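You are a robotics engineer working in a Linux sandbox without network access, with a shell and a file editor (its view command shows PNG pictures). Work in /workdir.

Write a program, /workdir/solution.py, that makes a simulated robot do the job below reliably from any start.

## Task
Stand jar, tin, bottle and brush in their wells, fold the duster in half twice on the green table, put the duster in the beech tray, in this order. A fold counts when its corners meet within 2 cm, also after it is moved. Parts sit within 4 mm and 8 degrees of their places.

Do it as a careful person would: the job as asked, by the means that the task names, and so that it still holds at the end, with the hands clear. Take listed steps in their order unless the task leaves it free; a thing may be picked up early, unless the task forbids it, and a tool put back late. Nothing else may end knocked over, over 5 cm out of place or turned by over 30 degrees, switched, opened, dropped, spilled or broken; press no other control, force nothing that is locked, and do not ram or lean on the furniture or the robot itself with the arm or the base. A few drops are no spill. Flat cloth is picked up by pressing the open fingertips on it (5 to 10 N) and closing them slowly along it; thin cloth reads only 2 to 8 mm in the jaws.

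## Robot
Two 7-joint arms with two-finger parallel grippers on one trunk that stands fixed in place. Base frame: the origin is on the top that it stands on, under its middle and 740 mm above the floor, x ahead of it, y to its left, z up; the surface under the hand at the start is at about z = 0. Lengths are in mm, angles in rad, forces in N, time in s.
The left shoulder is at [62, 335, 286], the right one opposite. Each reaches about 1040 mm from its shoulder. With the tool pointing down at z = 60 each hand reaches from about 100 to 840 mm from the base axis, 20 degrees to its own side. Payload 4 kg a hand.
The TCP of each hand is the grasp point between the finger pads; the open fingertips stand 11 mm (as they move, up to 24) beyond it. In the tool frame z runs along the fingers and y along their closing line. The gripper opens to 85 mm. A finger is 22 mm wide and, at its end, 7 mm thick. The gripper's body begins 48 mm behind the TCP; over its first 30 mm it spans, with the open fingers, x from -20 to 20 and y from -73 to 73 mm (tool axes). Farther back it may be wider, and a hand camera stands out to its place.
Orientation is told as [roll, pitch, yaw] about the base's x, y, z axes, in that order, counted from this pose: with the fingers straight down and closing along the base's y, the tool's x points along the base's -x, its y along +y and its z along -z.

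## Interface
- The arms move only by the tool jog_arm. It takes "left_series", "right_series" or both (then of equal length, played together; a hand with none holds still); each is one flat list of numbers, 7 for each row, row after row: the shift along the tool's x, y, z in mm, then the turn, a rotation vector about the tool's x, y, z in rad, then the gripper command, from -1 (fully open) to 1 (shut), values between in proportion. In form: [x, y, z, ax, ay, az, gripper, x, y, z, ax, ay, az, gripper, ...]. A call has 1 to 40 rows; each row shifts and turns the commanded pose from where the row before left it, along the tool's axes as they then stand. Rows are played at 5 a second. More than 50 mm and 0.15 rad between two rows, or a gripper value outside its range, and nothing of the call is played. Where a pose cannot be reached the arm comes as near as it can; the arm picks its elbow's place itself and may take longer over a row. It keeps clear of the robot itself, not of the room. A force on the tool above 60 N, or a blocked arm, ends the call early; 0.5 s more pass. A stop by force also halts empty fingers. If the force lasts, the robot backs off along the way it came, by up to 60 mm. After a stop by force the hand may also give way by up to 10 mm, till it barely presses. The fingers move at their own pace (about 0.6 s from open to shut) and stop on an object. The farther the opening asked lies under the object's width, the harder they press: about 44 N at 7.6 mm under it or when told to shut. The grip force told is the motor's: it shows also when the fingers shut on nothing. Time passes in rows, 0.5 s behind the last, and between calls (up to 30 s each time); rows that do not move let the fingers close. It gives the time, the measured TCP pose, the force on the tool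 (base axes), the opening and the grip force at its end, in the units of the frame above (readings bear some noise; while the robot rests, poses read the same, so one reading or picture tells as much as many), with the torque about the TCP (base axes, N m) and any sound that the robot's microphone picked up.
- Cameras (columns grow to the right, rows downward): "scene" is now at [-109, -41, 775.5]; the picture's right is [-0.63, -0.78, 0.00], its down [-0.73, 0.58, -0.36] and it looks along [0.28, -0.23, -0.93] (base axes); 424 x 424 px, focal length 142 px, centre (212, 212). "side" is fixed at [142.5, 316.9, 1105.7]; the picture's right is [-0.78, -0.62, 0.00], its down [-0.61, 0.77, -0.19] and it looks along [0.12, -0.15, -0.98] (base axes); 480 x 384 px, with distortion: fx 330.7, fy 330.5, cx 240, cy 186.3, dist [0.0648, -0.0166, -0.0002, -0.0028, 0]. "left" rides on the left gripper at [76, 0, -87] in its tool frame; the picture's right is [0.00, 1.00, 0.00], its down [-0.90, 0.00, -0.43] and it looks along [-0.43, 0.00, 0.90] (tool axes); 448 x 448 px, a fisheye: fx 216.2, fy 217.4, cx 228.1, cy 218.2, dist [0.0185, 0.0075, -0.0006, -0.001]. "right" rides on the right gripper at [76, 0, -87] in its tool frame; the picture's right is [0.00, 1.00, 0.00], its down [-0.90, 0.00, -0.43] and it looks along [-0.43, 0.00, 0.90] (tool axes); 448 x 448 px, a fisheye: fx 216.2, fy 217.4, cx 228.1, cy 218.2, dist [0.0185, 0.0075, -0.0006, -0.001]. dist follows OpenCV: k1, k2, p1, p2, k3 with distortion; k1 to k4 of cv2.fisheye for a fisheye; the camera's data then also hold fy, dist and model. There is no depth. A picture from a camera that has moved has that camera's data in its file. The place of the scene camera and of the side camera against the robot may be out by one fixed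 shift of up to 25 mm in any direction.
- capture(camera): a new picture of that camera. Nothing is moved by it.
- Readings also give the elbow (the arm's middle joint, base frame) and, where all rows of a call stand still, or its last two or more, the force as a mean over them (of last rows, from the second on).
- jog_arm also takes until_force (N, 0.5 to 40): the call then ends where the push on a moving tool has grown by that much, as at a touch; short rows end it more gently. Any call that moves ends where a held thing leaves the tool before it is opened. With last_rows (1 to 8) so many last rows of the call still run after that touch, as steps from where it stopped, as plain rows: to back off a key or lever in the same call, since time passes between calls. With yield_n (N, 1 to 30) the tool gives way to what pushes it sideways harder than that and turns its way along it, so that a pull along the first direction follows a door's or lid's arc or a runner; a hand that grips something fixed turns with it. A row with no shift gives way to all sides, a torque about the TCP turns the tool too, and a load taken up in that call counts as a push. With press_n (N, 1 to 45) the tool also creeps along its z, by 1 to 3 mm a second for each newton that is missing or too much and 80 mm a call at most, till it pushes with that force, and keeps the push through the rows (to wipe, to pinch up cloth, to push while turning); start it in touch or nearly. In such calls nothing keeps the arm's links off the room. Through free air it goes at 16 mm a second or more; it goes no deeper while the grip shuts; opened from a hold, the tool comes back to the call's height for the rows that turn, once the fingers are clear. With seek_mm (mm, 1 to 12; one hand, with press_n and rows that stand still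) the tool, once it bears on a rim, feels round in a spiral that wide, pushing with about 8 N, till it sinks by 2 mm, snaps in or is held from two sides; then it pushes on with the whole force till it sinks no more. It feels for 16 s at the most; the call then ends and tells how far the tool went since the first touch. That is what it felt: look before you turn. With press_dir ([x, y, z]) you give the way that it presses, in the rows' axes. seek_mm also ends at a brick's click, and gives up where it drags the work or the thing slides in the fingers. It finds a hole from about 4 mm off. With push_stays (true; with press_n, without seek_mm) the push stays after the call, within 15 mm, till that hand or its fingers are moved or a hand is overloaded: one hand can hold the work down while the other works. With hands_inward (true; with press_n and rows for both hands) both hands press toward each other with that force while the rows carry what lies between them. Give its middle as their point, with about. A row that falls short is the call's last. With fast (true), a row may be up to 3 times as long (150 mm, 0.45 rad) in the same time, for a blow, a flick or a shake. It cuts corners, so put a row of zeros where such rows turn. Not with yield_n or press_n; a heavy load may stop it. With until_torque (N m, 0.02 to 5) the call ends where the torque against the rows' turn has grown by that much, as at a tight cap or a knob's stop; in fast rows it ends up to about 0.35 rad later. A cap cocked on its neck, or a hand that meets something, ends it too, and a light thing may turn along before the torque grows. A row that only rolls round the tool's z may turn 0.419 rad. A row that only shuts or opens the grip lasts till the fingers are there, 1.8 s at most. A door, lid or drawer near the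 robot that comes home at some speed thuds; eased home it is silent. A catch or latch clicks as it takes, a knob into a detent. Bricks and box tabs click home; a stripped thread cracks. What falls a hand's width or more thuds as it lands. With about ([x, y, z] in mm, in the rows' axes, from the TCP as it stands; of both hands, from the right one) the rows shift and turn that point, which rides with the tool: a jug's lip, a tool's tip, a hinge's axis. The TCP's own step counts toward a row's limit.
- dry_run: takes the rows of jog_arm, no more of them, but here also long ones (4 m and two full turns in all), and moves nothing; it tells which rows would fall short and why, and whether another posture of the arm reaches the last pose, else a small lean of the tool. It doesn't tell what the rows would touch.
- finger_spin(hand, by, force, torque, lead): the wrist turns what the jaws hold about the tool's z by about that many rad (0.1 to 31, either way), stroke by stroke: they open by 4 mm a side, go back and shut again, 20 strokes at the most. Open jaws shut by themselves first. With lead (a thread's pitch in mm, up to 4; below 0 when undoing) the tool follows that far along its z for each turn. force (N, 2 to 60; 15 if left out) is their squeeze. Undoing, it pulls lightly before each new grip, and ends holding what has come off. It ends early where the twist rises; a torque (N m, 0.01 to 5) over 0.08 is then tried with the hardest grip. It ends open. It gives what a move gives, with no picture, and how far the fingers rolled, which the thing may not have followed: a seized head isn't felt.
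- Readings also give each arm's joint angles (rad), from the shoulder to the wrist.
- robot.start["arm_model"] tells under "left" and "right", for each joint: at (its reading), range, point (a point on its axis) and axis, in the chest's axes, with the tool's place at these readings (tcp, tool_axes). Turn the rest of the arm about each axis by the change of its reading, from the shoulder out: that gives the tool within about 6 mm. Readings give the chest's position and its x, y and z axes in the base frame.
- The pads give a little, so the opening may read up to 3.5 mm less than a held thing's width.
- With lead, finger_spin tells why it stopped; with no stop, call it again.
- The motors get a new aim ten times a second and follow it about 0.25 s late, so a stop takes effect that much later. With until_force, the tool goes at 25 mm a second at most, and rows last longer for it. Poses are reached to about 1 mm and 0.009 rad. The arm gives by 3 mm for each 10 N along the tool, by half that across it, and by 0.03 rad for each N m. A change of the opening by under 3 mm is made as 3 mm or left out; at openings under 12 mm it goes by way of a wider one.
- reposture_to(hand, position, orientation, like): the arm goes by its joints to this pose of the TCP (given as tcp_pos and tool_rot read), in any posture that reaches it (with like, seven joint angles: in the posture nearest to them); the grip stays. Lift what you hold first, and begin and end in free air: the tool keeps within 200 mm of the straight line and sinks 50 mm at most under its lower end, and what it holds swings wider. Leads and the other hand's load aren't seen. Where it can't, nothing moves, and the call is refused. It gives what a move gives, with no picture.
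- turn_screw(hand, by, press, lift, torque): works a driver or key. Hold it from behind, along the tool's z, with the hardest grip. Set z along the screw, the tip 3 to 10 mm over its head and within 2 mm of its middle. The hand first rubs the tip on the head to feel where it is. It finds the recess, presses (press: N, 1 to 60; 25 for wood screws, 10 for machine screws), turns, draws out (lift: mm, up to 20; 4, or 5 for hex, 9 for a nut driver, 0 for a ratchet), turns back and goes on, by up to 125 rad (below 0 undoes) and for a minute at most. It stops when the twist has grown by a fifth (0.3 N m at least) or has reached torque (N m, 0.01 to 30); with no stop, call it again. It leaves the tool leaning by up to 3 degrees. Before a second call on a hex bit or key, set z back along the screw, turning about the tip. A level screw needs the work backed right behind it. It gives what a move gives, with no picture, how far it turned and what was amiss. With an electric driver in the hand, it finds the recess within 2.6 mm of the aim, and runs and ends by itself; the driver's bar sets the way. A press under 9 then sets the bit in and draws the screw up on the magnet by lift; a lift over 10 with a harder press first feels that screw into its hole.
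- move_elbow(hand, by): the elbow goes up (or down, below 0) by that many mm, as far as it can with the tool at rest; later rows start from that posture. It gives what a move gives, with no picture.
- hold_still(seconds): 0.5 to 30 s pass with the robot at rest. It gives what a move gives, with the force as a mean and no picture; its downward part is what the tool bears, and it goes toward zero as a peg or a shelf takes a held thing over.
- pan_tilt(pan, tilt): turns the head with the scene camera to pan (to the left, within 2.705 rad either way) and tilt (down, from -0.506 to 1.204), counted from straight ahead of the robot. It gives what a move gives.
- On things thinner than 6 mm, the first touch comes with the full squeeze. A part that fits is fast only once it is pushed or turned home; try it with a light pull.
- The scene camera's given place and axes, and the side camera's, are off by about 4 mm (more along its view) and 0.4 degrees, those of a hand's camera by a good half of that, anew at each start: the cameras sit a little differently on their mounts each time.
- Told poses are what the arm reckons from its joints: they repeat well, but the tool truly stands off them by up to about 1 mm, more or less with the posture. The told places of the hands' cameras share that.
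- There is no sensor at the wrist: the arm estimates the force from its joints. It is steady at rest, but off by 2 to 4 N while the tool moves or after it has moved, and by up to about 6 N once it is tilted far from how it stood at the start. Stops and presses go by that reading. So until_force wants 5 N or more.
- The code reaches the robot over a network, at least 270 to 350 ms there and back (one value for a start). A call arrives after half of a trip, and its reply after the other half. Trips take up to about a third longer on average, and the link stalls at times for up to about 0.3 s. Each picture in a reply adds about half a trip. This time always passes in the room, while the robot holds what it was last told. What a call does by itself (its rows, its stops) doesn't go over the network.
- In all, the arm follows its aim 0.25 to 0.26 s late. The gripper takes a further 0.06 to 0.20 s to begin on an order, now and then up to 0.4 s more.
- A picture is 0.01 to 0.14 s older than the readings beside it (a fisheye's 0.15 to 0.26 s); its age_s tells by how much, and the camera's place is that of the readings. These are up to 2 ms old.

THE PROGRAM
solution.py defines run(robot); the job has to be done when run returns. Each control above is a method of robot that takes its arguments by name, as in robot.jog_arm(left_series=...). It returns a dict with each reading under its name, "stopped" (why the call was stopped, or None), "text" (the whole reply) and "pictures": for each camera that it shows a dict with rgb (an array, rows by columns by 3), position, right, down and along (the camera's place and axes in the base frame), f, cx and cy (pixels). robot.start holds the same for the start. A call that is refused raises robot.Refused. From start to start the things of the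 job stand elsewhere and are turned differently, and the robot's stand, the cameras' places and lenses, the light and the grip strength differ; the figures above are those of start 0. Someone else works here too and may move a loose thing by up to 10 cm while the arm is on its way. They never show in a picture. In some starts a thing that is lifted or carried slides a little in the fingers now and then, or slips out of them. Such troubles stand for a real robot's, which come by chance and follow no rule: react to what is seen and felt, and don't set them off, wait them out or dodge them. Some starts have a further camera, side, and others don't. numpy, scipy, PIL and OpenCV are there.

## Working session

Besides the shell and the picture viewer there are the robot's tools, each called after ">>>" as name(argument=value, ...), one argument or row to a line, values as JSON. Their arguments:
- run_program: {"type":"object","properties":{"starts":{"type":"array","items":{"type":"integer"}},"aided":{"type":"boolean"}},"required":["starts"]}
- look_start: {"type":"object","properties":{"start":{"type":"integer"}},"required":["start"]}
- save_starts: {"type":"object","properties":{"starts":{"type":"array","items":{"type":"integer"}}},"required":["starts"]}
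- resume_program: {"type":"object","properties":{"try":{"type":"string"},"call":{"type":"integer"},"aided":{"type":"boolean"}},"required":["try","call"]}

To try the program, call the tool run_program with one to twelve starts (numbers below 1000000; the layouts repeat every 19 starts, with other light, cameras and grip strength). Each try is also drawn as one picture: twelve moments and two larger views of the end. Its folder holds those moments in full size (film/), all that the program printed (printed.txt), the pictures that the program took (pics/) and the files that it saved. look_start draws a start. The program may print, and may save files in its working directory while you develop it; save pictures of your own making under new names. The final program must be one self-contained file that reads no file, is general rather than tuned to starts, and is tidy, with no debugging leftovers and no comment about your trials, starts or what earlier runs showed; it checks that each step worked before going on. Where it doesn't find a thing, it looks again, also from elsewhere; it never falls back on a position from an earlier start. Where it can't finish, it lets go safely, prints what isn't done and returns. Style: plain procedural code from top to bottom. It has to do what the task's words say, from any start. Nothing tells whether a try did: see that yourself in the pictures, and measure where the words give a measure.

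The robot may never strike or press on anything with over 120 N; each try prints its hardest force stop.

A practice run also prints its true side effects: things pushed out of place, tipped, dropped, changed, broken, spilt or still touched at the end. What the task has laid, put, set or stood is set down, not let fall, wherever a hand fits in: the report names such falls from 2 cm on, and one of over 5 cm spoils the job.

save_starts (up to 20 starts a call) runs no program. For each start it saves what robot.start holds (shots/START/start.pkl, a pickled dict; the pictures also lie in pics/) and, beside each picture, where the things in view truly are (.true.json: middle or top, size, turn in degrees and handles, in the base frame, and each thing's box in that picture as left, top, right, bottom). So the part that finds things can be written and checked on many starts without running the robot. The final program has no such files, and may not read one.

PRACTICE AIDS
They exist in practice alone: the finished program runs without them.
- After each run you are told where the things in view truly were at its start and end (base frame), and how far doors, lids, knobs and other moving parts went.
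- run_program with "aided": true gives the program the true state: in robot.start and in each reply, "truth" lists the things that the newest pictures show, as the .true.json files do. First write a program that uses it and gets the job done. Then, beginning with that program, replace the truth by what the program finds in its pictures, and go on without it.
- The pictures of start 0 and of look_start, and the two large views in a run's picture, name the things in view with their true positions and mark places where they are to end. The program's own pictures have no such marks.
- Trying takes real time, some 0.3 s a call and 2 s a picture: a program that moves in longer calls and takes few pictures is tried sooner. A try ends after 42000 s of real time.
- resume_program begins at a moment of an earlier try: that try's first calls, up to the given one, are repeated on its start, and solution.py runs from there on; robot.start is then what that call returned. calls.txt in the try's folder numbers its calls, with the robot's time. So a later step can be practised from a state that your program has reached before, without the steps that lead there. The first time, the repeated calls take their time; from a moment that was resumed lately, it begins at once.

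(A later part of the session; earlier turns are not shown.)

View /workdir/out/t.png

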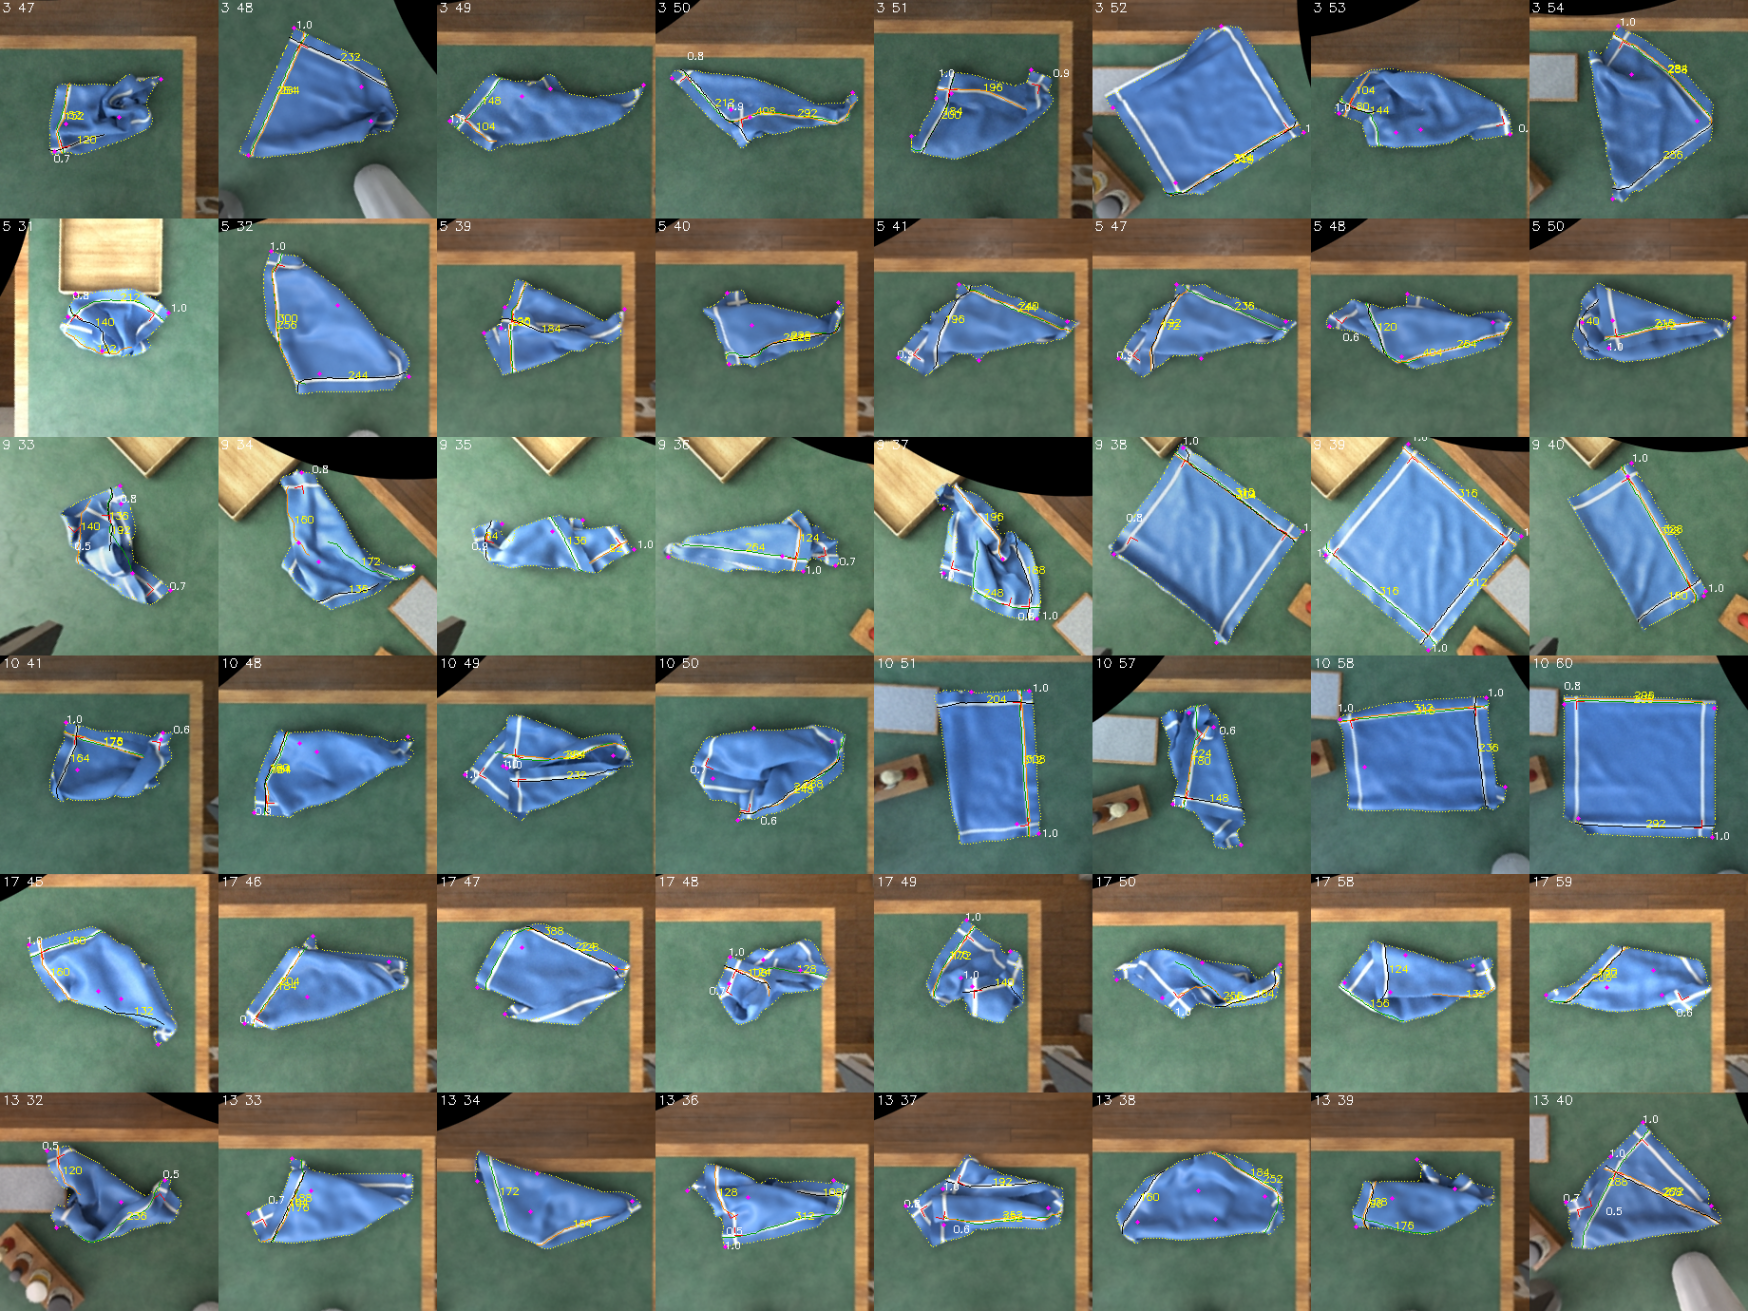

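```bash
cd /workdir; ls; wc -l src/*; cat dev/build.sh; cat src/a_geometry.py src/b_model.py
```

```text
__pycache__
dev
log.txt
out
pics
runs
shots
solution.py
src
start0
  107 src/a_geometry.py
  143 src/b_model.py
  213 src/c_motion.py
  189 src/d_vision.py
  257 src/e_survey.py
  307 src/f_items.py
  128 src/g_duster_sight.py
  241 src/h_duster_moves.py
  110 src/i_duster.py
 1695 total
cd /workdir; cat src/[a-y]_*.py $1 > solution.py
"""Stand four things in their wells, fold the duster twice and lay it in the tray.

Lengths are in mm, angles in rad, places in the robot's base frame.
A pose is a pair: the TCP and the matrix of the tool's axes.
"""
import itertools
import math

import cv2
import numpy as np
from scipy import ndimage
from scipy.optimize import least_squares, minimize
from scipy.spatial.transform import Rotation

HANDS = ("left", "right")
OTHER = {"left": "right", "right": "left"}
SIDE = {"left": 1, "right": -1}
UP = np.array([0.0, 0.0, 1.0])
TOOL_DOWN = np.diag([-1.0, 1.0, -1.0])

# The robot: shoulders, the lengths of upper arm, forearm and hand, and balls (x, y, z, radius) that cover the head's mast.
SHOULDER = {"left": np.array([60.0, 330.0, 286.0]), "right": np.array([60.0, -330.0, 286.0])}
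UPPER_ARM, FOREARM, HAND = 420.8, 314.3, 309.5
MAST = np.array([[0, 0, 20, 54], [45, 0, 90, 42], [0, 0, 80, 48], [-55, 0, 90, 42], [-110, 0, 100, 48], [-100, 0, 750, 80]]
                + [[8 - 0.19 * z, 0, z, 32] for z in range(140, 700, 40)])
CAMERA_AT = np.array([76.0, 0.0, -87.0])
NO_LOAD = np.zeros((0, 3))

# What the program knows while it runs: the robot's state and the things that it has found.
arm = {}
scene = {}


class Trouble(Exception):
    """A step did not work."""


# ---------------------------------------------------------------- geometry

def norm(v):
    return np.linalg.norm(v, axis=-1)


def unit(v):
    v = np.asarray(v, float)
    return v / (norm(v)[..., None] + 1e-12)


def at_height(p, z=0.0):
    """The points p, set to the height z."""
    p = np.asarray(p, float)
    return np.concatenate([p[..., :2], np.zeros_like(p[..., :1]) + np.asarray(z)[..., None]], -1)


def heading(angle):
    """The level unit vector at this angle from the base's x."""
    return np.stack([np.cos(angle), np.sin(angle), np.zeros_like(angle, float)], -1)


def angle_of(v):
    return np.arctan2(v[..., 1], v[..., 0])


def across(v):
    """v turned a quarter turn to the left."""
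    return np.cross(UP, v)


def wrap(angle):
    return (angle + np.pi) % (2 * np.pi) - np.pi


def turn(vector):
    """The matrices of these rotation vectors."""
    vector = np.asarray(vector, float)
    return Rotation.from_rotvec(vector.reshape(-1, 3)).as_matrix().reshape(vector.shape + (3,))


def turn_between(a, b):
    """The rotation vector, in a's axes, that takes the axes a to the axes b."""
    return Rotation.from_matrix(a.T @ b).as_rotvec()


def tool_axes(facing, lean=(0.0, 0.0, 0.0)):
    """Tool axes with the camera toward the angle `facing` and the wrist leaning along the level vector `lean`."""
    x = heading(np.asarray(facing, float))
    upright = np.stack([x, -across(x), np.zeros_like(x) - UP], -1)
    return turn(across(np.asarray(lean, float))) @ upright


def tip_length(opening):
    """How far the fingertips stand beyond the TCP."""
    return 24.0 - 13.0 * (opening / 85.0) ** 2.3


def tip_pose(tips, axes, opening=0.0):
    """The pose that brings the point between the fingertips to `tips`."""
    return tips - axes[..., 2] * tip_length(opening), axes


def box_distance(points, box):
    """The level distance of points from a box (middle, angle, length, width); below 0 inside."""
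    middle, angle, length, width = box
    offset = np.asarray(points)[..., :2] - middle[:2]
    along = np.abs(offset @ heading(angle)[:2]) - length / 2
    beside = np.abs(offset @ across(heading(angle))[:2]) - width / 2
    return np.hypot(np.maximum(along, 0), np.maximum(beside, 0)) + np.minimum(np.maximum(along, beside), 0)


# ---------------------------------------------------------------- the arms' shape and reach

def elbow_and_wrist(hand, pose):
    """Where elbow and wrist stand at this pose when the elbow is up."""
    position, axes = pose
    wrist = position - HAND * axes[..., 2]
    span = np.clip(norm(wrist - SHOULDER[hand]), 150.0, UPPER_ARM + FOREARM - 0.1)[..., None]
    toward = unit(wrist - SHOULDER[hand])
    along = (UPPER_ARM ** 2 - FOREARM ** 2 + span ** 2) / (2 * span)
    upward = unit(UP - toward * toward[..., 2:])
    return SHOULDER[hand] + toward * along + upward * np.sqrt(np.maximum(UPPER_ARM ** 2 - along ** 2, 0)), wrist


def joint_angles(hand, pose):
    """The seven joint angles at this pose when the elbow is up."""
    elbow, wrist = elbow_and_wrist(hand, pose)
    bearing = angle_of(wrist - SHOULDER[hand])
    outward = heading(bearing)
    upper, fore = elbow - SHOULDER[hand], unit(wrist - elbow)
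    lift = np.arctan2(np.sum(upper * outward, -1), upper[..., 2])
    slope = np.arctan2(np.sum(fore * outward, -1), fore[..., 2]) % (2 * np.pi)
    frame = np.stack([np.cross(across(outward), fore), across(outward), fore], -2)
    local = frame @ (pose[1] * [-1, -1, 1])
    bend = np.arccos(np.clip(local[..., 2, 2], -1, 1))
    twist = np.arctan2(local[..., 1, 2], local[..., 0, 2])
    roll = np.arctan2(local[..., 2, 1], -local[..., 2, 0])
    back = np.abs(twist) > np.pi / 2
    twist, bend, roll = wrap(twist + np.pi * back), np.where(back, -bend, bend), wrap(roll + np.pi * back)
    side = SIDE[hand]
    return np.stack([-side * bearing, lift, 0 * lift, slope - lift, side * twist, bend, side * roll], -1)


def strain(hand, pose):
    """0 for a pose that the arm holds with ease, 1 and more for one that it should not try."""
    position, axes = pose
    elbow, wrist = elbow_and_wrist(hand, pose)
    span = norm(wrist - SHOULDER[hand])
    bearing = angle_of(wrist - SHOULDER[hand])
    bend = np.arccos(np.clip(np.sum(unit(wrist - elbow) * axes[..., 2], -1), -1, 1))
    spin = np.abs(wrap(facing_of(axes) - bearing))
    limits = [(span - 670) / 52, (310 - span) / 52, (bend - 1.65) / 0.3, (spin - 2.2) / 0.55,
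              (np.abs(bearing) - 2.0) / 0.5, (200 - norm((wrist - SHOULDER[hand])[..., :2])) / 70,
              (160 - norm((position - SHOULDER[hand])[..., :2])) / 45]
    return np.maximum(np.max(limits, axis=0), 0) ** 2


def lean_of(axes):
    """The level vector along which the wrist leans, as long as the lean's angle."""
    back = -axes[..., 2]
    return unit(at_height(back)) * np.arccos(np.clip(back[..., 2:], -1, 1))


def facing_of(axes):
    """The angle toward which the camera would stand if the tool did not lean."""
    back, x = -axes[..., 2], axes[..., 0]
    return angle_of(x - back * x[..., 2:] / (1 + back[..., 2:]))


def arm_balls(hand, pose):
    """Balls that cover the arm at this pose: their middles and radii."""
    position, axes = pose
    elbow, wrist = elbow_and_wrist(hand, pose)
    shoulder = SHOULDER[hand] + 0 * wrist
    links = [shoulder - UP * z for z in (240, 160, 80)]
    links += [shoulder + (elbow - shoulder) * s for s in np.linspace(0, 1, 6)]
    links += [elbow + (wrist - elbow) * s for s in (0.25, 0.5, 0.75, 1)]
    parts = np.array([[0, 0, -245, 46], [0, 0, -180, 42], [0, 0, -120, 40], [80, 0, -101, 22], [62, 25, -155, 26],
                      [62, -25, -155, 26], [-40, 0, -101, 24], [0, 44, -62, 28], [0, -44, -62, 28], [0, 0, 0, 24]], float)
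    middles = np.concatenate([np.stack(links, -2), in_base(pose, parts[:, :3])], -2)
    return middles, np.concatenate([np.full(len(links), 50.0), parts[:, 3]])


def in_base(pose, points):
    """Points of the tool's frame in the base frame."""
    return pose[0][..., None, :] + points @ np.swapaxes(pose[1], -1, -2)


def distances(these, those):
    """The distance of each of these points from each of those."""
    squares = np.sum(these ** 2, -1)[..., :, None] + np.sum(those ** 2, -1)[..., None, :]
    return np.sqrt(np.maximum(squares - 2 * these @ np.swapaxes(those, -1, -2), 0))


def arm_gap(hand, pose, other_pose):
    """The least gap between this arm and the other one."""
    mine, my_radii = arm_balls(hand, pose)
    theirs, their_radii = arm_balls(OTHER[hand], other_pose)
    return np.min(distances(mine, theirs) - my_radii[:, None] - their_radii, axis=(-1, -2))


def room_gap(hand, pose):
    """The least gap between the arm and the mast, its own foot, or the room beyond the table's back and ends."""
    middles, radii = arm_balls(hand, pose)
    middle, angle, length, width = scene["table"]
    front = -across(heading(angle))
    gaps = [np.min(distances(middles, MAST[:, :3]) - MAST[:, 3], -1) - radii,
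            (middles - middle) @ front + width / 2 + 30 - radii,
            length / 2 + 280 - np.abs((middles - middle) @ heading(angle)) - radii]
    own = norm((middles[..., 13:, :] - SHOULDER[hand])[..., :2]) - 50 - radii[13:]
    return np.minimum(np.min(gaps, axis=(0, -1)), np.min(own, -1))


def feet_gap(points):
    """The level distance of points from the feet of the arms and of the mast."""
    return np.min([norm((points - foot)[..., :2]) - 55 for foot in (*SHOULDER.values(), MAST[0, :3], MAST[3, :3])], 0)


def hand_hull(opening):
    """Points all over the outside of the hand, in the tool's frame; the fingertips come first."""
    half, tip = opening / 2, tip_length(opening)
    outline = [(half, tip, 11), (half + 7, tip, 11), (half + 8, tip - 18, 11), (half + 13, tip - 35, 14),
               (half + 30, tip - 45, 17), (half / 2 + 52, -52, 17), (72, -78, 17), (half, tip - 35, 17),
               (20, -48, 20), (0, -48, 20), (38, -105, 20)]
    points = [(x * a, y * b, z) for y, z, x in outline for a in (-1, 1) for b in (-1, 1)]
    parts = [(65, 12, -84), (98, 12, -96), (88, 12, -120), (55, 16, -82), (-56, 18, -82), (-56, 18, -121),
             (82, 46, -138), (82, 46, -172), (40, 46, -138)]
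    points += [(x, y * b, z) for x, y, z in parts for b in (-1, 0, 1)]
    points += [(46 * math.cos(a), 46 * math.sin(a), z) for a in np.arange(8) * np.pi / 4 for z in (-150, -200, -250)]
    return np.array(points, float)


def things_gap(points, leave_out=()):
    """The least gap between these points and the things on the table."""
    gap = np.full(points.shape[:-1], 300.0)
    for name, (box, height) in scene["solids"].items():
        if name not in leave_out:
            level, above = box_distance(points, box), points[..., 2] - height
            outside = np.hypot(np.maximum(level, 0), np.maximum(above, 0))
            gap = np.minimum(gap, outside + np.minimum(np.maximum(level, above), 0))
    return gap.min(-1)


def tight(gap, least, ample):
    """0 for an ample gap, 1 and more for one that is too small."""
    return np.maximum((ample - gap) / (ample - least), 0) ** 2


def pose_cost(hand, pose):
    """How hard a pose is for one arm while the other is parked; from 1 on it should not be tried."""
    return (strain(hand, pose) + tight(room_gap(hand, pose), 15, 60)
            + tight(arm_gap(hand, pose, scene["park"][OTHER[hand]]), 25, 80))
```

```bash
cd /workdir; cat src/c_motion.py src/d_vision.py
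```

```text
# ---------------------------------------------------------------- motion

def note(reply):
    """Keep the readings of a reply."""
    arm["readings"] = reply
    for hand in HANDS:
        axes = Rotation.from_euler("xyz", reply[hand + "_tool_rot"]).as_matrix() @ TOOL_DOWN
        arm[hand, "pose"] = np.array(reply[hand + "_tcp_pos"], float), axes
    return reply


def pose_of(hand):
    return arm[hand, "pose"]


def aim_of(hand):
    """The pose from which the next row counts: it differs from the true one while the hand presses."""
    return arm.get((hand, "aim"), pose_of(hand))


def opening_of(hand):
    return arm["readings"][hand + "_opening"]


def shifted(pose, shift):
    return pose[0] + shift, pose[1]


def rows_along(paths, openings, step):
    """Cut the hands' paths into rows of equal number."""
    rows = {hand: [] for hand in paths}
    now = {hand: aim_of(hand) + (arm[hand, "opening"],) for hand in paths}
    for index in range(len(next(iter(paths.values())))):
        goal = {hand: tuple(paths[hand][index]) + (openings[hand][index],) for hand in paths}
        turns = {hand: turn_between(now[hand][1], goal[hand][1]) for hand in paths}
        count = max(max(1, math.ceil(norm(goal[hand][0] - now[hand][0]) / step), math.ceil(norm(turns[hand]) / 0.14))
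                    for hand in paths)
        for hand in paths:
            for part in range(count):
                axes = now[hand][1] @ turn(turns[hand] * part / count)
                opening = now[hand][2] + (goal[hand][2] - now[hand][2]) * (part + 1) / count
                rows[hand].append([*((goal[hand][0] - now[hand][0]) / count @ axes), *(turns[hand] / count),
                                   np.clip(1 - opening / 42.5, -1, 1)])
        now = goal
    return rows


def jog(paths, openings=None, step=45.0, pressing=False, **options):
    """Take the hands through their lists of poses together. Tells whether they got to the end."""
    if openings is None:
        openings = {hand: [arm[hand, "opening"]] * len(paths[hand]) for hand in paths}
    rows = rows_along(paths, openings, step)
    arrived = True
    for first in range(0, len(next(iter(rows.values()))), 40):
        series = {hand + "_series": [float(v) for row in rows[hand][first:first + 40] for v in row] for hand in rows}
        reply = note(arm["robot"].jog_arm(**series, **options))
        for hand in rows:
            arm[hand, "opening"] = 42.5 * (1 - series[hand + "_series"][-1])
            arm.pop((hand, "aim"), None)
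        if reply["stopped"] or "out of reach" in reply["text"]:
            arrived = False
            break
    if arrived and pressing:
        for hand in paths:
            arm[hand, "aim"] = tuple(paths[hand][-1])
    return arrived


def move(hand, *poses, opening=None, **options):
    """Take one hand through these poses in straight lines."""
    opening = arm[hand, "opening"] if opening is None else opening
    arm[hand, "opening"] = opening
    return jog({hand: poses}, **options)


def set_opening(hand, opening, rows=1):
    """Open or shut a hand where it stands."""
    return move(hand, *[aim_of(hand)] * rows, opening=opening)


def to_polar(hand, pose):
    """A pose as seen from the arm's foot: bearing, radius, height, lean outward and sideways, spin."""
    offset = at_height(pose[0] - SHOULDER[hand])
    bearing, lean = angle_of(offset), lean_of(pose[1])
    return np.array([bearing, norm(offset), pose[0][2], lean @ heading(bearing), lean @ across(heading(bearing)),
                     wrap(facing_of(pose[1]) - bearing)])


def from_polar(hand, polar):
    bearing, radius, height, outward, sideways, spin = np.moveaxis(np.asarray(polar, float), -1, 0)
    way = heading(bearing)
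    lean = way * outward[..., None] + across(way) * sideways[..., None]
    return at_height(SHOULDER[hand] + way * radius[..., None], height), tool_axes(bearing + spin, lean)


def polar_ends(hand, goal):
    """The present pose and the goal in polar terms, with the spins counted as the wrist joint counts them."""
    start, end = to_polar(hand, aim_of(hand)), to_polar(hand, goal)
    present = -SIDE[hand] * arm["readings"][hand + "_joint angles"][6]
    start[5] = present + wrap(start[5] - present)
    wrist_bearing = angle_of(elbow_and_wrist(hand, goal)[1] - SHOULDER[hand])
    wanted = wrap(facing_of(goal[1]) - wrist_bearing)
    end[5] = wanted + wrap(end[5] - wanted)
    return start, end


def polar_path(hand, stations):
    """Poses along curves round the arm's foot through these polar stations."""
    polars = []
    for a, b in zip(stations, stations[1:]):
        positions, axes = from_polar(hand, np.linspace(a, b, 11))
        length = max(norm(np.diff(positions, axis=0)).max() / 44,
                     max(norm(turn_between(p, q)) for p, q in zip(axes, axes[1:])) / 0.135)
        polars += list(np.linspace(a, b, 1 + max(1, math.ceil(10 * length)))[1:])
    return from_polar(hand, np.array(polars))


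def way_to(hand, goal, opening, lowest):
    """Poses along a low way to the goal that keeps the hand, and what it holds, clear of everything."""
    start, end = polar_ends(hand, goal)
    hull = np.concatenate([hand_hull(arm[hand, "opening"] if opening is None else opening), arm[hand, "load"]])
    ways = []
    for floor in (lowest, lowest + 25, lowest + 50, lowest + 80, lowest + 120):
        first, last = (np.r_[s[:2], max(s[2], floor), s[3:]] for s in (start, end))
        for radius, rise in ((None, 0), (300, 0), (400, 0), (520, 0), (300, 120), (400, 120), (520, 120)):
            between = [first + (last - first) * s for s in (0.2, 0.8) if radius]
            stations = [first, *(np.r_[s[0], radius, s[2] + rise, s[3:]] for s in between), last]
            path = polar_path(hand, [first] + stations)
            points = in_base(path, hull)
            cost = np.max(strain(hand, path) + tight(room_gap(hand, path), 15, 60)
                          + tight(arm_gap(hand, path, pose_of(OTHER[hand])), 25, 80)
                          + 3 * tight(np.minimum(things_gap(points), points[..., 2].min(-1)), 5, 16))
            ways.append((max(cost, 0.4) + 0.2 * bool(radius) + floor / 1000, stations))
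            if cost < 0.4:
                break
    stations = min(ways, key=lambda way: way[0])[1]
    return zip(*polar_path(hand, [start] + [s for s in stations if norm(s - start) > 0 and norm(s - end) > 0] + [end]))


def travel(hand, goal, opening=None, lowest=150.0, step=45.0):
    """Swing a hand to a pose. If a joint is at its end, sort the joints out and go on."""
    for attempt in range(3):
        if attempt or wrist_is_flipped(hand):
            sort_joints(hand)
        if move(hand, *way_to(hand, goal, opening, lowest), opening=opening, step=step):
            raise_elbow(hand, 130)
            return
        if arm["readings"]["stopped"]:
            raise Trouble(f"the {hand} hand was stopped on its way: {arm['readings']['stopped']}")
    raise Trouble(f"the {hand} hand cannot get there")


def wrist_is_flipped(hand):
    twist, bend = arm["readings"][hand + "_joint angles"][4:6]
    return abs(twist) > 2.1 and bend < -0.3


def sort_joints(hand):
    """Bring the arm back to its usual posture, at a high pose with the wrist nearly straight, where that takes little room."""
    present = to_polar(hand, pose_of(hand))
    polars = np.array([[present[0] + swing, radius, 300, -lean, 0, np.clip(present[5], -1, 1)]
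                       for swing in (0, -0.4, 0.4, -0.8, 0.8) for radius in range(380, 601, 20) for lean in np.arange(0.3, 1.2, 0.05)])
    poses = from_polar(hand, polars)
    costs = (strain(hand, poses) + tight(room_gap(hand, poses), 60, 150) + 4 * np.abs(joint_angles(hand, poses)[:, 5] - 0.25)
             + tight(arm_gap(hand, poses, pose_of(OTHER[hand])), 60, 150) + 0.2 * np.abs(polars[:, 0] - present[0]))
    pose = from_polar(hand, polars[np.argmin(costs)])
    move(hand, *way_to(hand, pose, None, 250.0))
    print("sort", hand, arm["readings"][hand + "_joint angles"])  # DEBUG
    reposture(hand, pose)
    print("sorted", hand, arm["readings"][hand + "_joint angles"])  # DEBUG


def raise_elbow(hand, slack):
    """Bring the elbow back up if it has swung aside by more than `slack`."""
    stray = elbow_and_wrist(hand, pose_of(hand))[0] - arm["readings"][hand + "_elbow"]
    if norm(stray) > slack and stray[2] > 6:
        note(arm["robot"].move_elbow(hand=hand, by=float(stray[2])))


def reposture(hand, goal):
    """Go to a pose in free air by the joints, ending with the elbow up."""
    angles = Rotation.from_matrix(goal[1] @ TOOL_DOWN).as_euler("xyz")
    try:
        note(arm["robot"].reposture_to(hand=hand, position=goal[0].tolist(), orientation=angles.tolist(),
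                                       like=joint_angles(hand, goal).tolist()))
    except arm["robot"].Refused as refusal:
        raise Trouble(f"the {hand} hand cannot get there: {refusal}") from refusal
    arm.pop((hand, "aim"), None)


def choose_parks():
    """Give each arm a high pose on its own side that is out of the other's way."""
    scene["park"] = {}
    for hand in HANDS:
        bearings = SIDE[hand] * np.arange(1.6, -0.1, -0.1)
        poses = from_polar(hand, [[bearing, 300, 330, 0, 0, 0] for bearing in bearings])
        gaps = room_gap(hand, poses)
        best = int(np.argmax(gaps >= min(100, gaps.max())))
        scene["park"][hand] = poses[0][best], poses[1][best]


def park(hand):
    if norm(pose_of(hand)[0] - scene["park"][hand][0]) > 20:
        travel(hand, scene["park"][hand])
        raise_elbow(hand, 70)


def go(hand, goal, **options):
    """Travel to a pose with the other arm parked."""
    park(OTHER[hand])
    travel(hand, goal, **options)


# ---------------------------------------------------------------- cameras

def project(view, points):
    """The pixels (column, row) of points of the base frame."""
    x, y, z = np.moveaxis((np.asarray(points, float) - view["position"]) @ view["axes"], -1, 0)
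    if view.get("model") == "fisheye":
        radius = np.hypot(x, y) + 1e-9
        angle = np.arctan2(radius, z)
        scale = angle * np.polyval([*view["dist"][::-1], 1], np.minimum(angle, 1.5) ** 2) / radius
    else:
        scale = 1 / np.maximum(z, 1e-3)
    return np.stack([view["f"] * x * scale + view["cx"], view.get("fy", view["f"]) * y * scale + view["cy"]], -1)


def sample(image, pixels):
    """The image's values at these pixels; 0 outside it."""
    flat = np.clip(pixels, -9, 9999).reshape(-1, 2).astype(np.float32)
    padded = np.zeros((-(-len(flat) // 1024) * 1024, 2), np.float32)
    padded[:len(flat)] = flat
    values = cv2.remap(image, padded.reshape(-1, 1024, 2), None, cv2.INTER_LINEAR)
    return values.reshape(len(padded), *image.shape[2:])[:len(flat)].reshape(pixels.shape[:-1] + image.shape[2:])


def make_view(picture, camera):
    """A picture with its camera's data, and a mask of the part that the robot does not hide."""
    view = dict(picture, camera=camera, position=np.array(picture["position"], float),
                axes=Rotation.from_matrix(np.stack([picture[k] for k in ("right", "down", "along")], 1)).as_matrix(),
                rgb=np.asarray(picture["rgb"])[..., :3].astype(np.float32))
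    rows, columns = view["rgb"].shape[:2]
    free = np.zeros((rows, columns), np.uint8)
    free[2:-2, 2:-2] = 1
    if camera in HANDS:
        row, column = np.mgrid[:rows, :columns]
        free[np.hypot(row - view["cy"], column - view["cx"]) > 1.1 * view["f"]] = 0
        low, aside = (row - view["cy"]) / view["f"], np.abs(column - view["cx"]) / view["f"]
        between_fingers = (aside < opening_of(camera) / 270 - 0.02) & (low < 0.5)
        free[(low > 0.07 + 0.6 * np.maximum(aside - 0.55, 0)) & ~between_fingers] = 0
        view["tool"] = pose_of(camera)[1]
        view["position"] += view["tool"] @ scene.get((camera, "mount"), np.zeros(3))
    balls = [(ball[:3], ball[3]) for ball in MAST if camera in HANDS]
    for hand in HANDS:
        balls += list(zip(*arm_balls(hand, pose_of(hand))))[:9 if hand == camera else None]
    for middle, radius in balls:
        way = middle - view["position"]
        if way @ view["axes"][:, 2] > 1.5 * radius:
            rim = circle_edges(middle, unit(way), 1.15 * radius)[:, 0]
            cv2.fillConvexPoly(free, np.clip(project(view, rim), -3000, 3000).astype(np.int32), 0)
    view["free"] = free.astype(np.float32)
    view.update(colours_of(view["rgb"]))
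    return view


def capture(camera):
    return make_view(arm["robot"].capture(camera=camera)["pictures"][camera], camera)


def above(value, limit, softness):
    """A soft step from 0 to 1 where the value passes the limit."""
    return 0.5 + 0.5 * np.tanh((value - limit) / softness)


def colours_of(rgb):
    """For each colour that matters here, how surely (0 to 1) each pixel shows it."""
    red, light, blue = np.moveaxis(np.log(rgb + 6), -1, 0)
    red, blue = red - light, blue - light
    plain = above(red, -0.09, 0.04) * above(-red, -0.2, 0.06) * above(blue, -0.33, 0.08) * above(-blue, -0.1, 0.05)
    return {"felt": above(-red, 0.14, 0.07) * above(-blue, -0.05, 0.06) * above(blue - red, -0.1, 0.1),
            "wood": above(red, 0.04, 0.07) * above(red - blue, 0.25, 0.1),
            "blue": above(blue, 0.1, 0.06) * above(blue - red, 0.25, 0.1),
            "red": above(red, 0.5, 0.15) * above(red + blue, 0.4, 0.15),
            "yellow": above(-blue - 1.6 * red, 0.22, 0.1) * above(red, -0.06, 0.04) * above(light, 4.3, 0.2),
            "amber": above(red, 0.3, 0.1) * above(-red - blue, -0.45, 0.15) * above(-light, -4.9, 0.2),
            "pale": plain * above(light, 4.65, 0.15),
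            "black": plain * above(-light, -4.7, 0.15),
            "dark": above(-light, -4.45, 0.2)}


def look_at(target, distance, hands=HANDS, slant=0.0, side=None, spin=None):
    """Take a picture with a hand's camera this far from the target.

    As nearly as the arm can, it looks down at this slant, from this side, with the hand spun this far.
    """
    facings, leans, sides = (a.ravel() for a in np.meshgrid(np.arange(20) * np.pi / 10, [0.0, 0.1, 0.2, 0.35, 0.55, 0.75],
                                                            np.arange(12) * np.pi / 6))
    best = None
    for hand in hands:
        bearing = angle_of(target - SHOULDER[hand])
        axes = tool_axes(bearing + facings, leans[:, None] * heading(bearing + sides))
        poses = target - axes[..., 2] * distance - axes @ CAMERA_AT, axes
        hull, spins = np.concatenate([hand_hull(85), arm[hand, "load"]]), wrap(facings)
        costs = (3 * pose_cost(hand, poses) + np.abs(leans - slant) + tight(things_gap(in_base(poses, hull)), 15, 30)
                 + 0.03 * np.abs(spins - to_polar(hand, pose_of(hand))[5]) + norm(poses[0] - pose_of(hand)[0]) / 5000
                 + (0.1 * spins ** 2 if spin is None else 0.5 * np.abs(spins - spin))
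                 + (0 if side is None else 0.2 * np.abs(wrap(bearing + sides - side))))
        index = np.argmin(costs)
        if best is None or costs[index] < best[0]:
            best = costs[index], hand, (poses[0][index], axes[index])
    cost, hand, pose = best
    if cost > 4:
        raise Trouble("no camera can be brought there")
    go(hand, pose, opening=None if len(arm[hand, "load"]) else 85.0)
    return capture(hand)


def grid(middle, half, step, z=0.0):
    """Points of a level square; the first index runs along x, the second along y."""
    steps = np.arange(-half, half + step / 2, step)
    return at_height(np.stack(np.meshgrid(middle[0] + steps, middle[1] + steps, indexing="ij"), -1), z)


def seen_from_above(views, points, *colours, spread=0):
    """How surely these points show each colour, as a mean over the views that see them; 0 where none does."""
    total, weights = 0.0, 0.0
    for view in views:
        pixels, way = project(view, points), points - view["position"]
        weight = sample(view["free"], pixels) * (view["f"] * unit(way)[..., 2] / norm(way)) ** 4
        images = [ndimage.maximum_filter(view[colour], 1 + 2 * spread) for colour in colours]
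        total, weights = total + np.array([sample(image, pixels) for image in images]) * weight, weights + weight
    return total / (weights + 1e-6)


def inside(along, beside, length, width, step=4.0):
    """1 inside a rectangle and 0 outside it, with a soft edge."""
    return (np.clip((length / 2 - np.abs(along)) / step + 0.5, 0, 1)
            * np.clip((width / 2 - np.abs(beside)) / step + 0.5, 0, 1))


def best_match(maps, points, areas, reach, angles, allowed=True):
    """Slide and turn a pattern, one area for each map, to where the maps' means over the areas are greatest."""
    step = points[1, 0, 0] - points[0, 0, 0]
    offsets = grid((0, 0), step * math.ceil(reach / step), step)
    best = (-np.inf, None, None)
    for angle in angles:
        kernels = areas(offsets @ heading(angle), offsets @ across(heading(angle)))
        score = sum(cv2.filter2D(values.astype(np.float32), -1, (kernel / kernel.sum()).astype(np.float32),
                                 borderType=cv2.BORDER_CONSTANT) for values, kernel in zip(maps, kernels)) / len(maps)
        score = np.where(allowed, score, -1)
        index = np.unravel_index(np.argmax(score), score.shape)
        if score[index] > best[0]:
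            best = float(score[index]), points[index], float(angle)
    return best


def circle_edges(middle, axis, radius):
    """Points round a circle, and its direction at each."""
    first = unit(np.cross(axis, [0.3, 0.5, 0.8]))
    angles = np.linspace(0, 2 * np.pi, int(1.5 * radius) + 8, endpoint=False)[:, None]
    spokes = np.cos(angles) * first + np.sin(angles) * np.cross(axis, first)
    return np.stack([middle + radius * spokes, np.cross(axis, spokes)], 1)


def box_edges(box, z):
    """Points round a level rectangle, and its direction at each."""
    middle, angle, length, width = box
    edges = []
    for quarter, (long, wide) in enumerate([(length, width), (width, length)] * 2):
        way = heading(angle + quarter * np.pi / 2)
        edges += [(at_height(middle, z) + way * s + across(way) * wide / 2, way) for s in np.arange(2 - long / 2, long / 2, 4)]
    return np.array(edges)


def snap(view, edges, pivot, reach, swing=0.0, rise=False):
    """Shift a thing's edges, and turn them about the pivot, until they lie on steps of colour.

    Gives the mean contrast across the edges, the shift and the turn.
    """
    edges = edges[sample(view["free"], project(view, edges[:, 0])) > 0.9]
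    if len(edges) < 12:
        return 0.0, np.zeros(3), 0.0
    rays = edges[:, 0] - view["position"]
    sideways = unit(np.cross(edges[:, 1], rays)) * norm(rays)[:, None] / view["f"]
    sides = edges[:, 0] - pivot + np.array([sideways, -sideways])
    image = cv2.GaussianBlur(np.sqrt(view["rgb"]), (0, 0), 0.6)

    def contrast(shifts, angle):
        values = sample(image, project(view, sides @ turn(UP * angle).T + pivot + shifts[:, None, None]))
        return np.log1p(norm(values[:, 0] - values[:, 1])).mean(-1)

    shifts = grid((0, 0), reach, 1.0).reshape(-1, 3)
    angles = np.linspace(-swing, swing, 1 + 2 * math.ceil(swing * norm(sides).max() / 2))
    table = np.array([contrast(shifts, angle) for angle in angles])
    row, column = np.unravel_index(np.argmax(table), table.shape)
    start, scale = np.r_[shifts[column], angles[row]], np.array([1, 1, 2.0 * rise, 0.01 * (swing > 0)])
    fit = minimize(lambda p: -contrast((start + p * scale)[None, :3], start[3] + p[3] * scale[3])[0], np.zeros(4),
                   method="Nelder-Mead", options=dict(initial_simplex=np.eye(5, 4), xatol=0.03, fatol=1e-4))
    found = start + fit.x * scale
    return -fit.fun, found[:3], found[3]
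```

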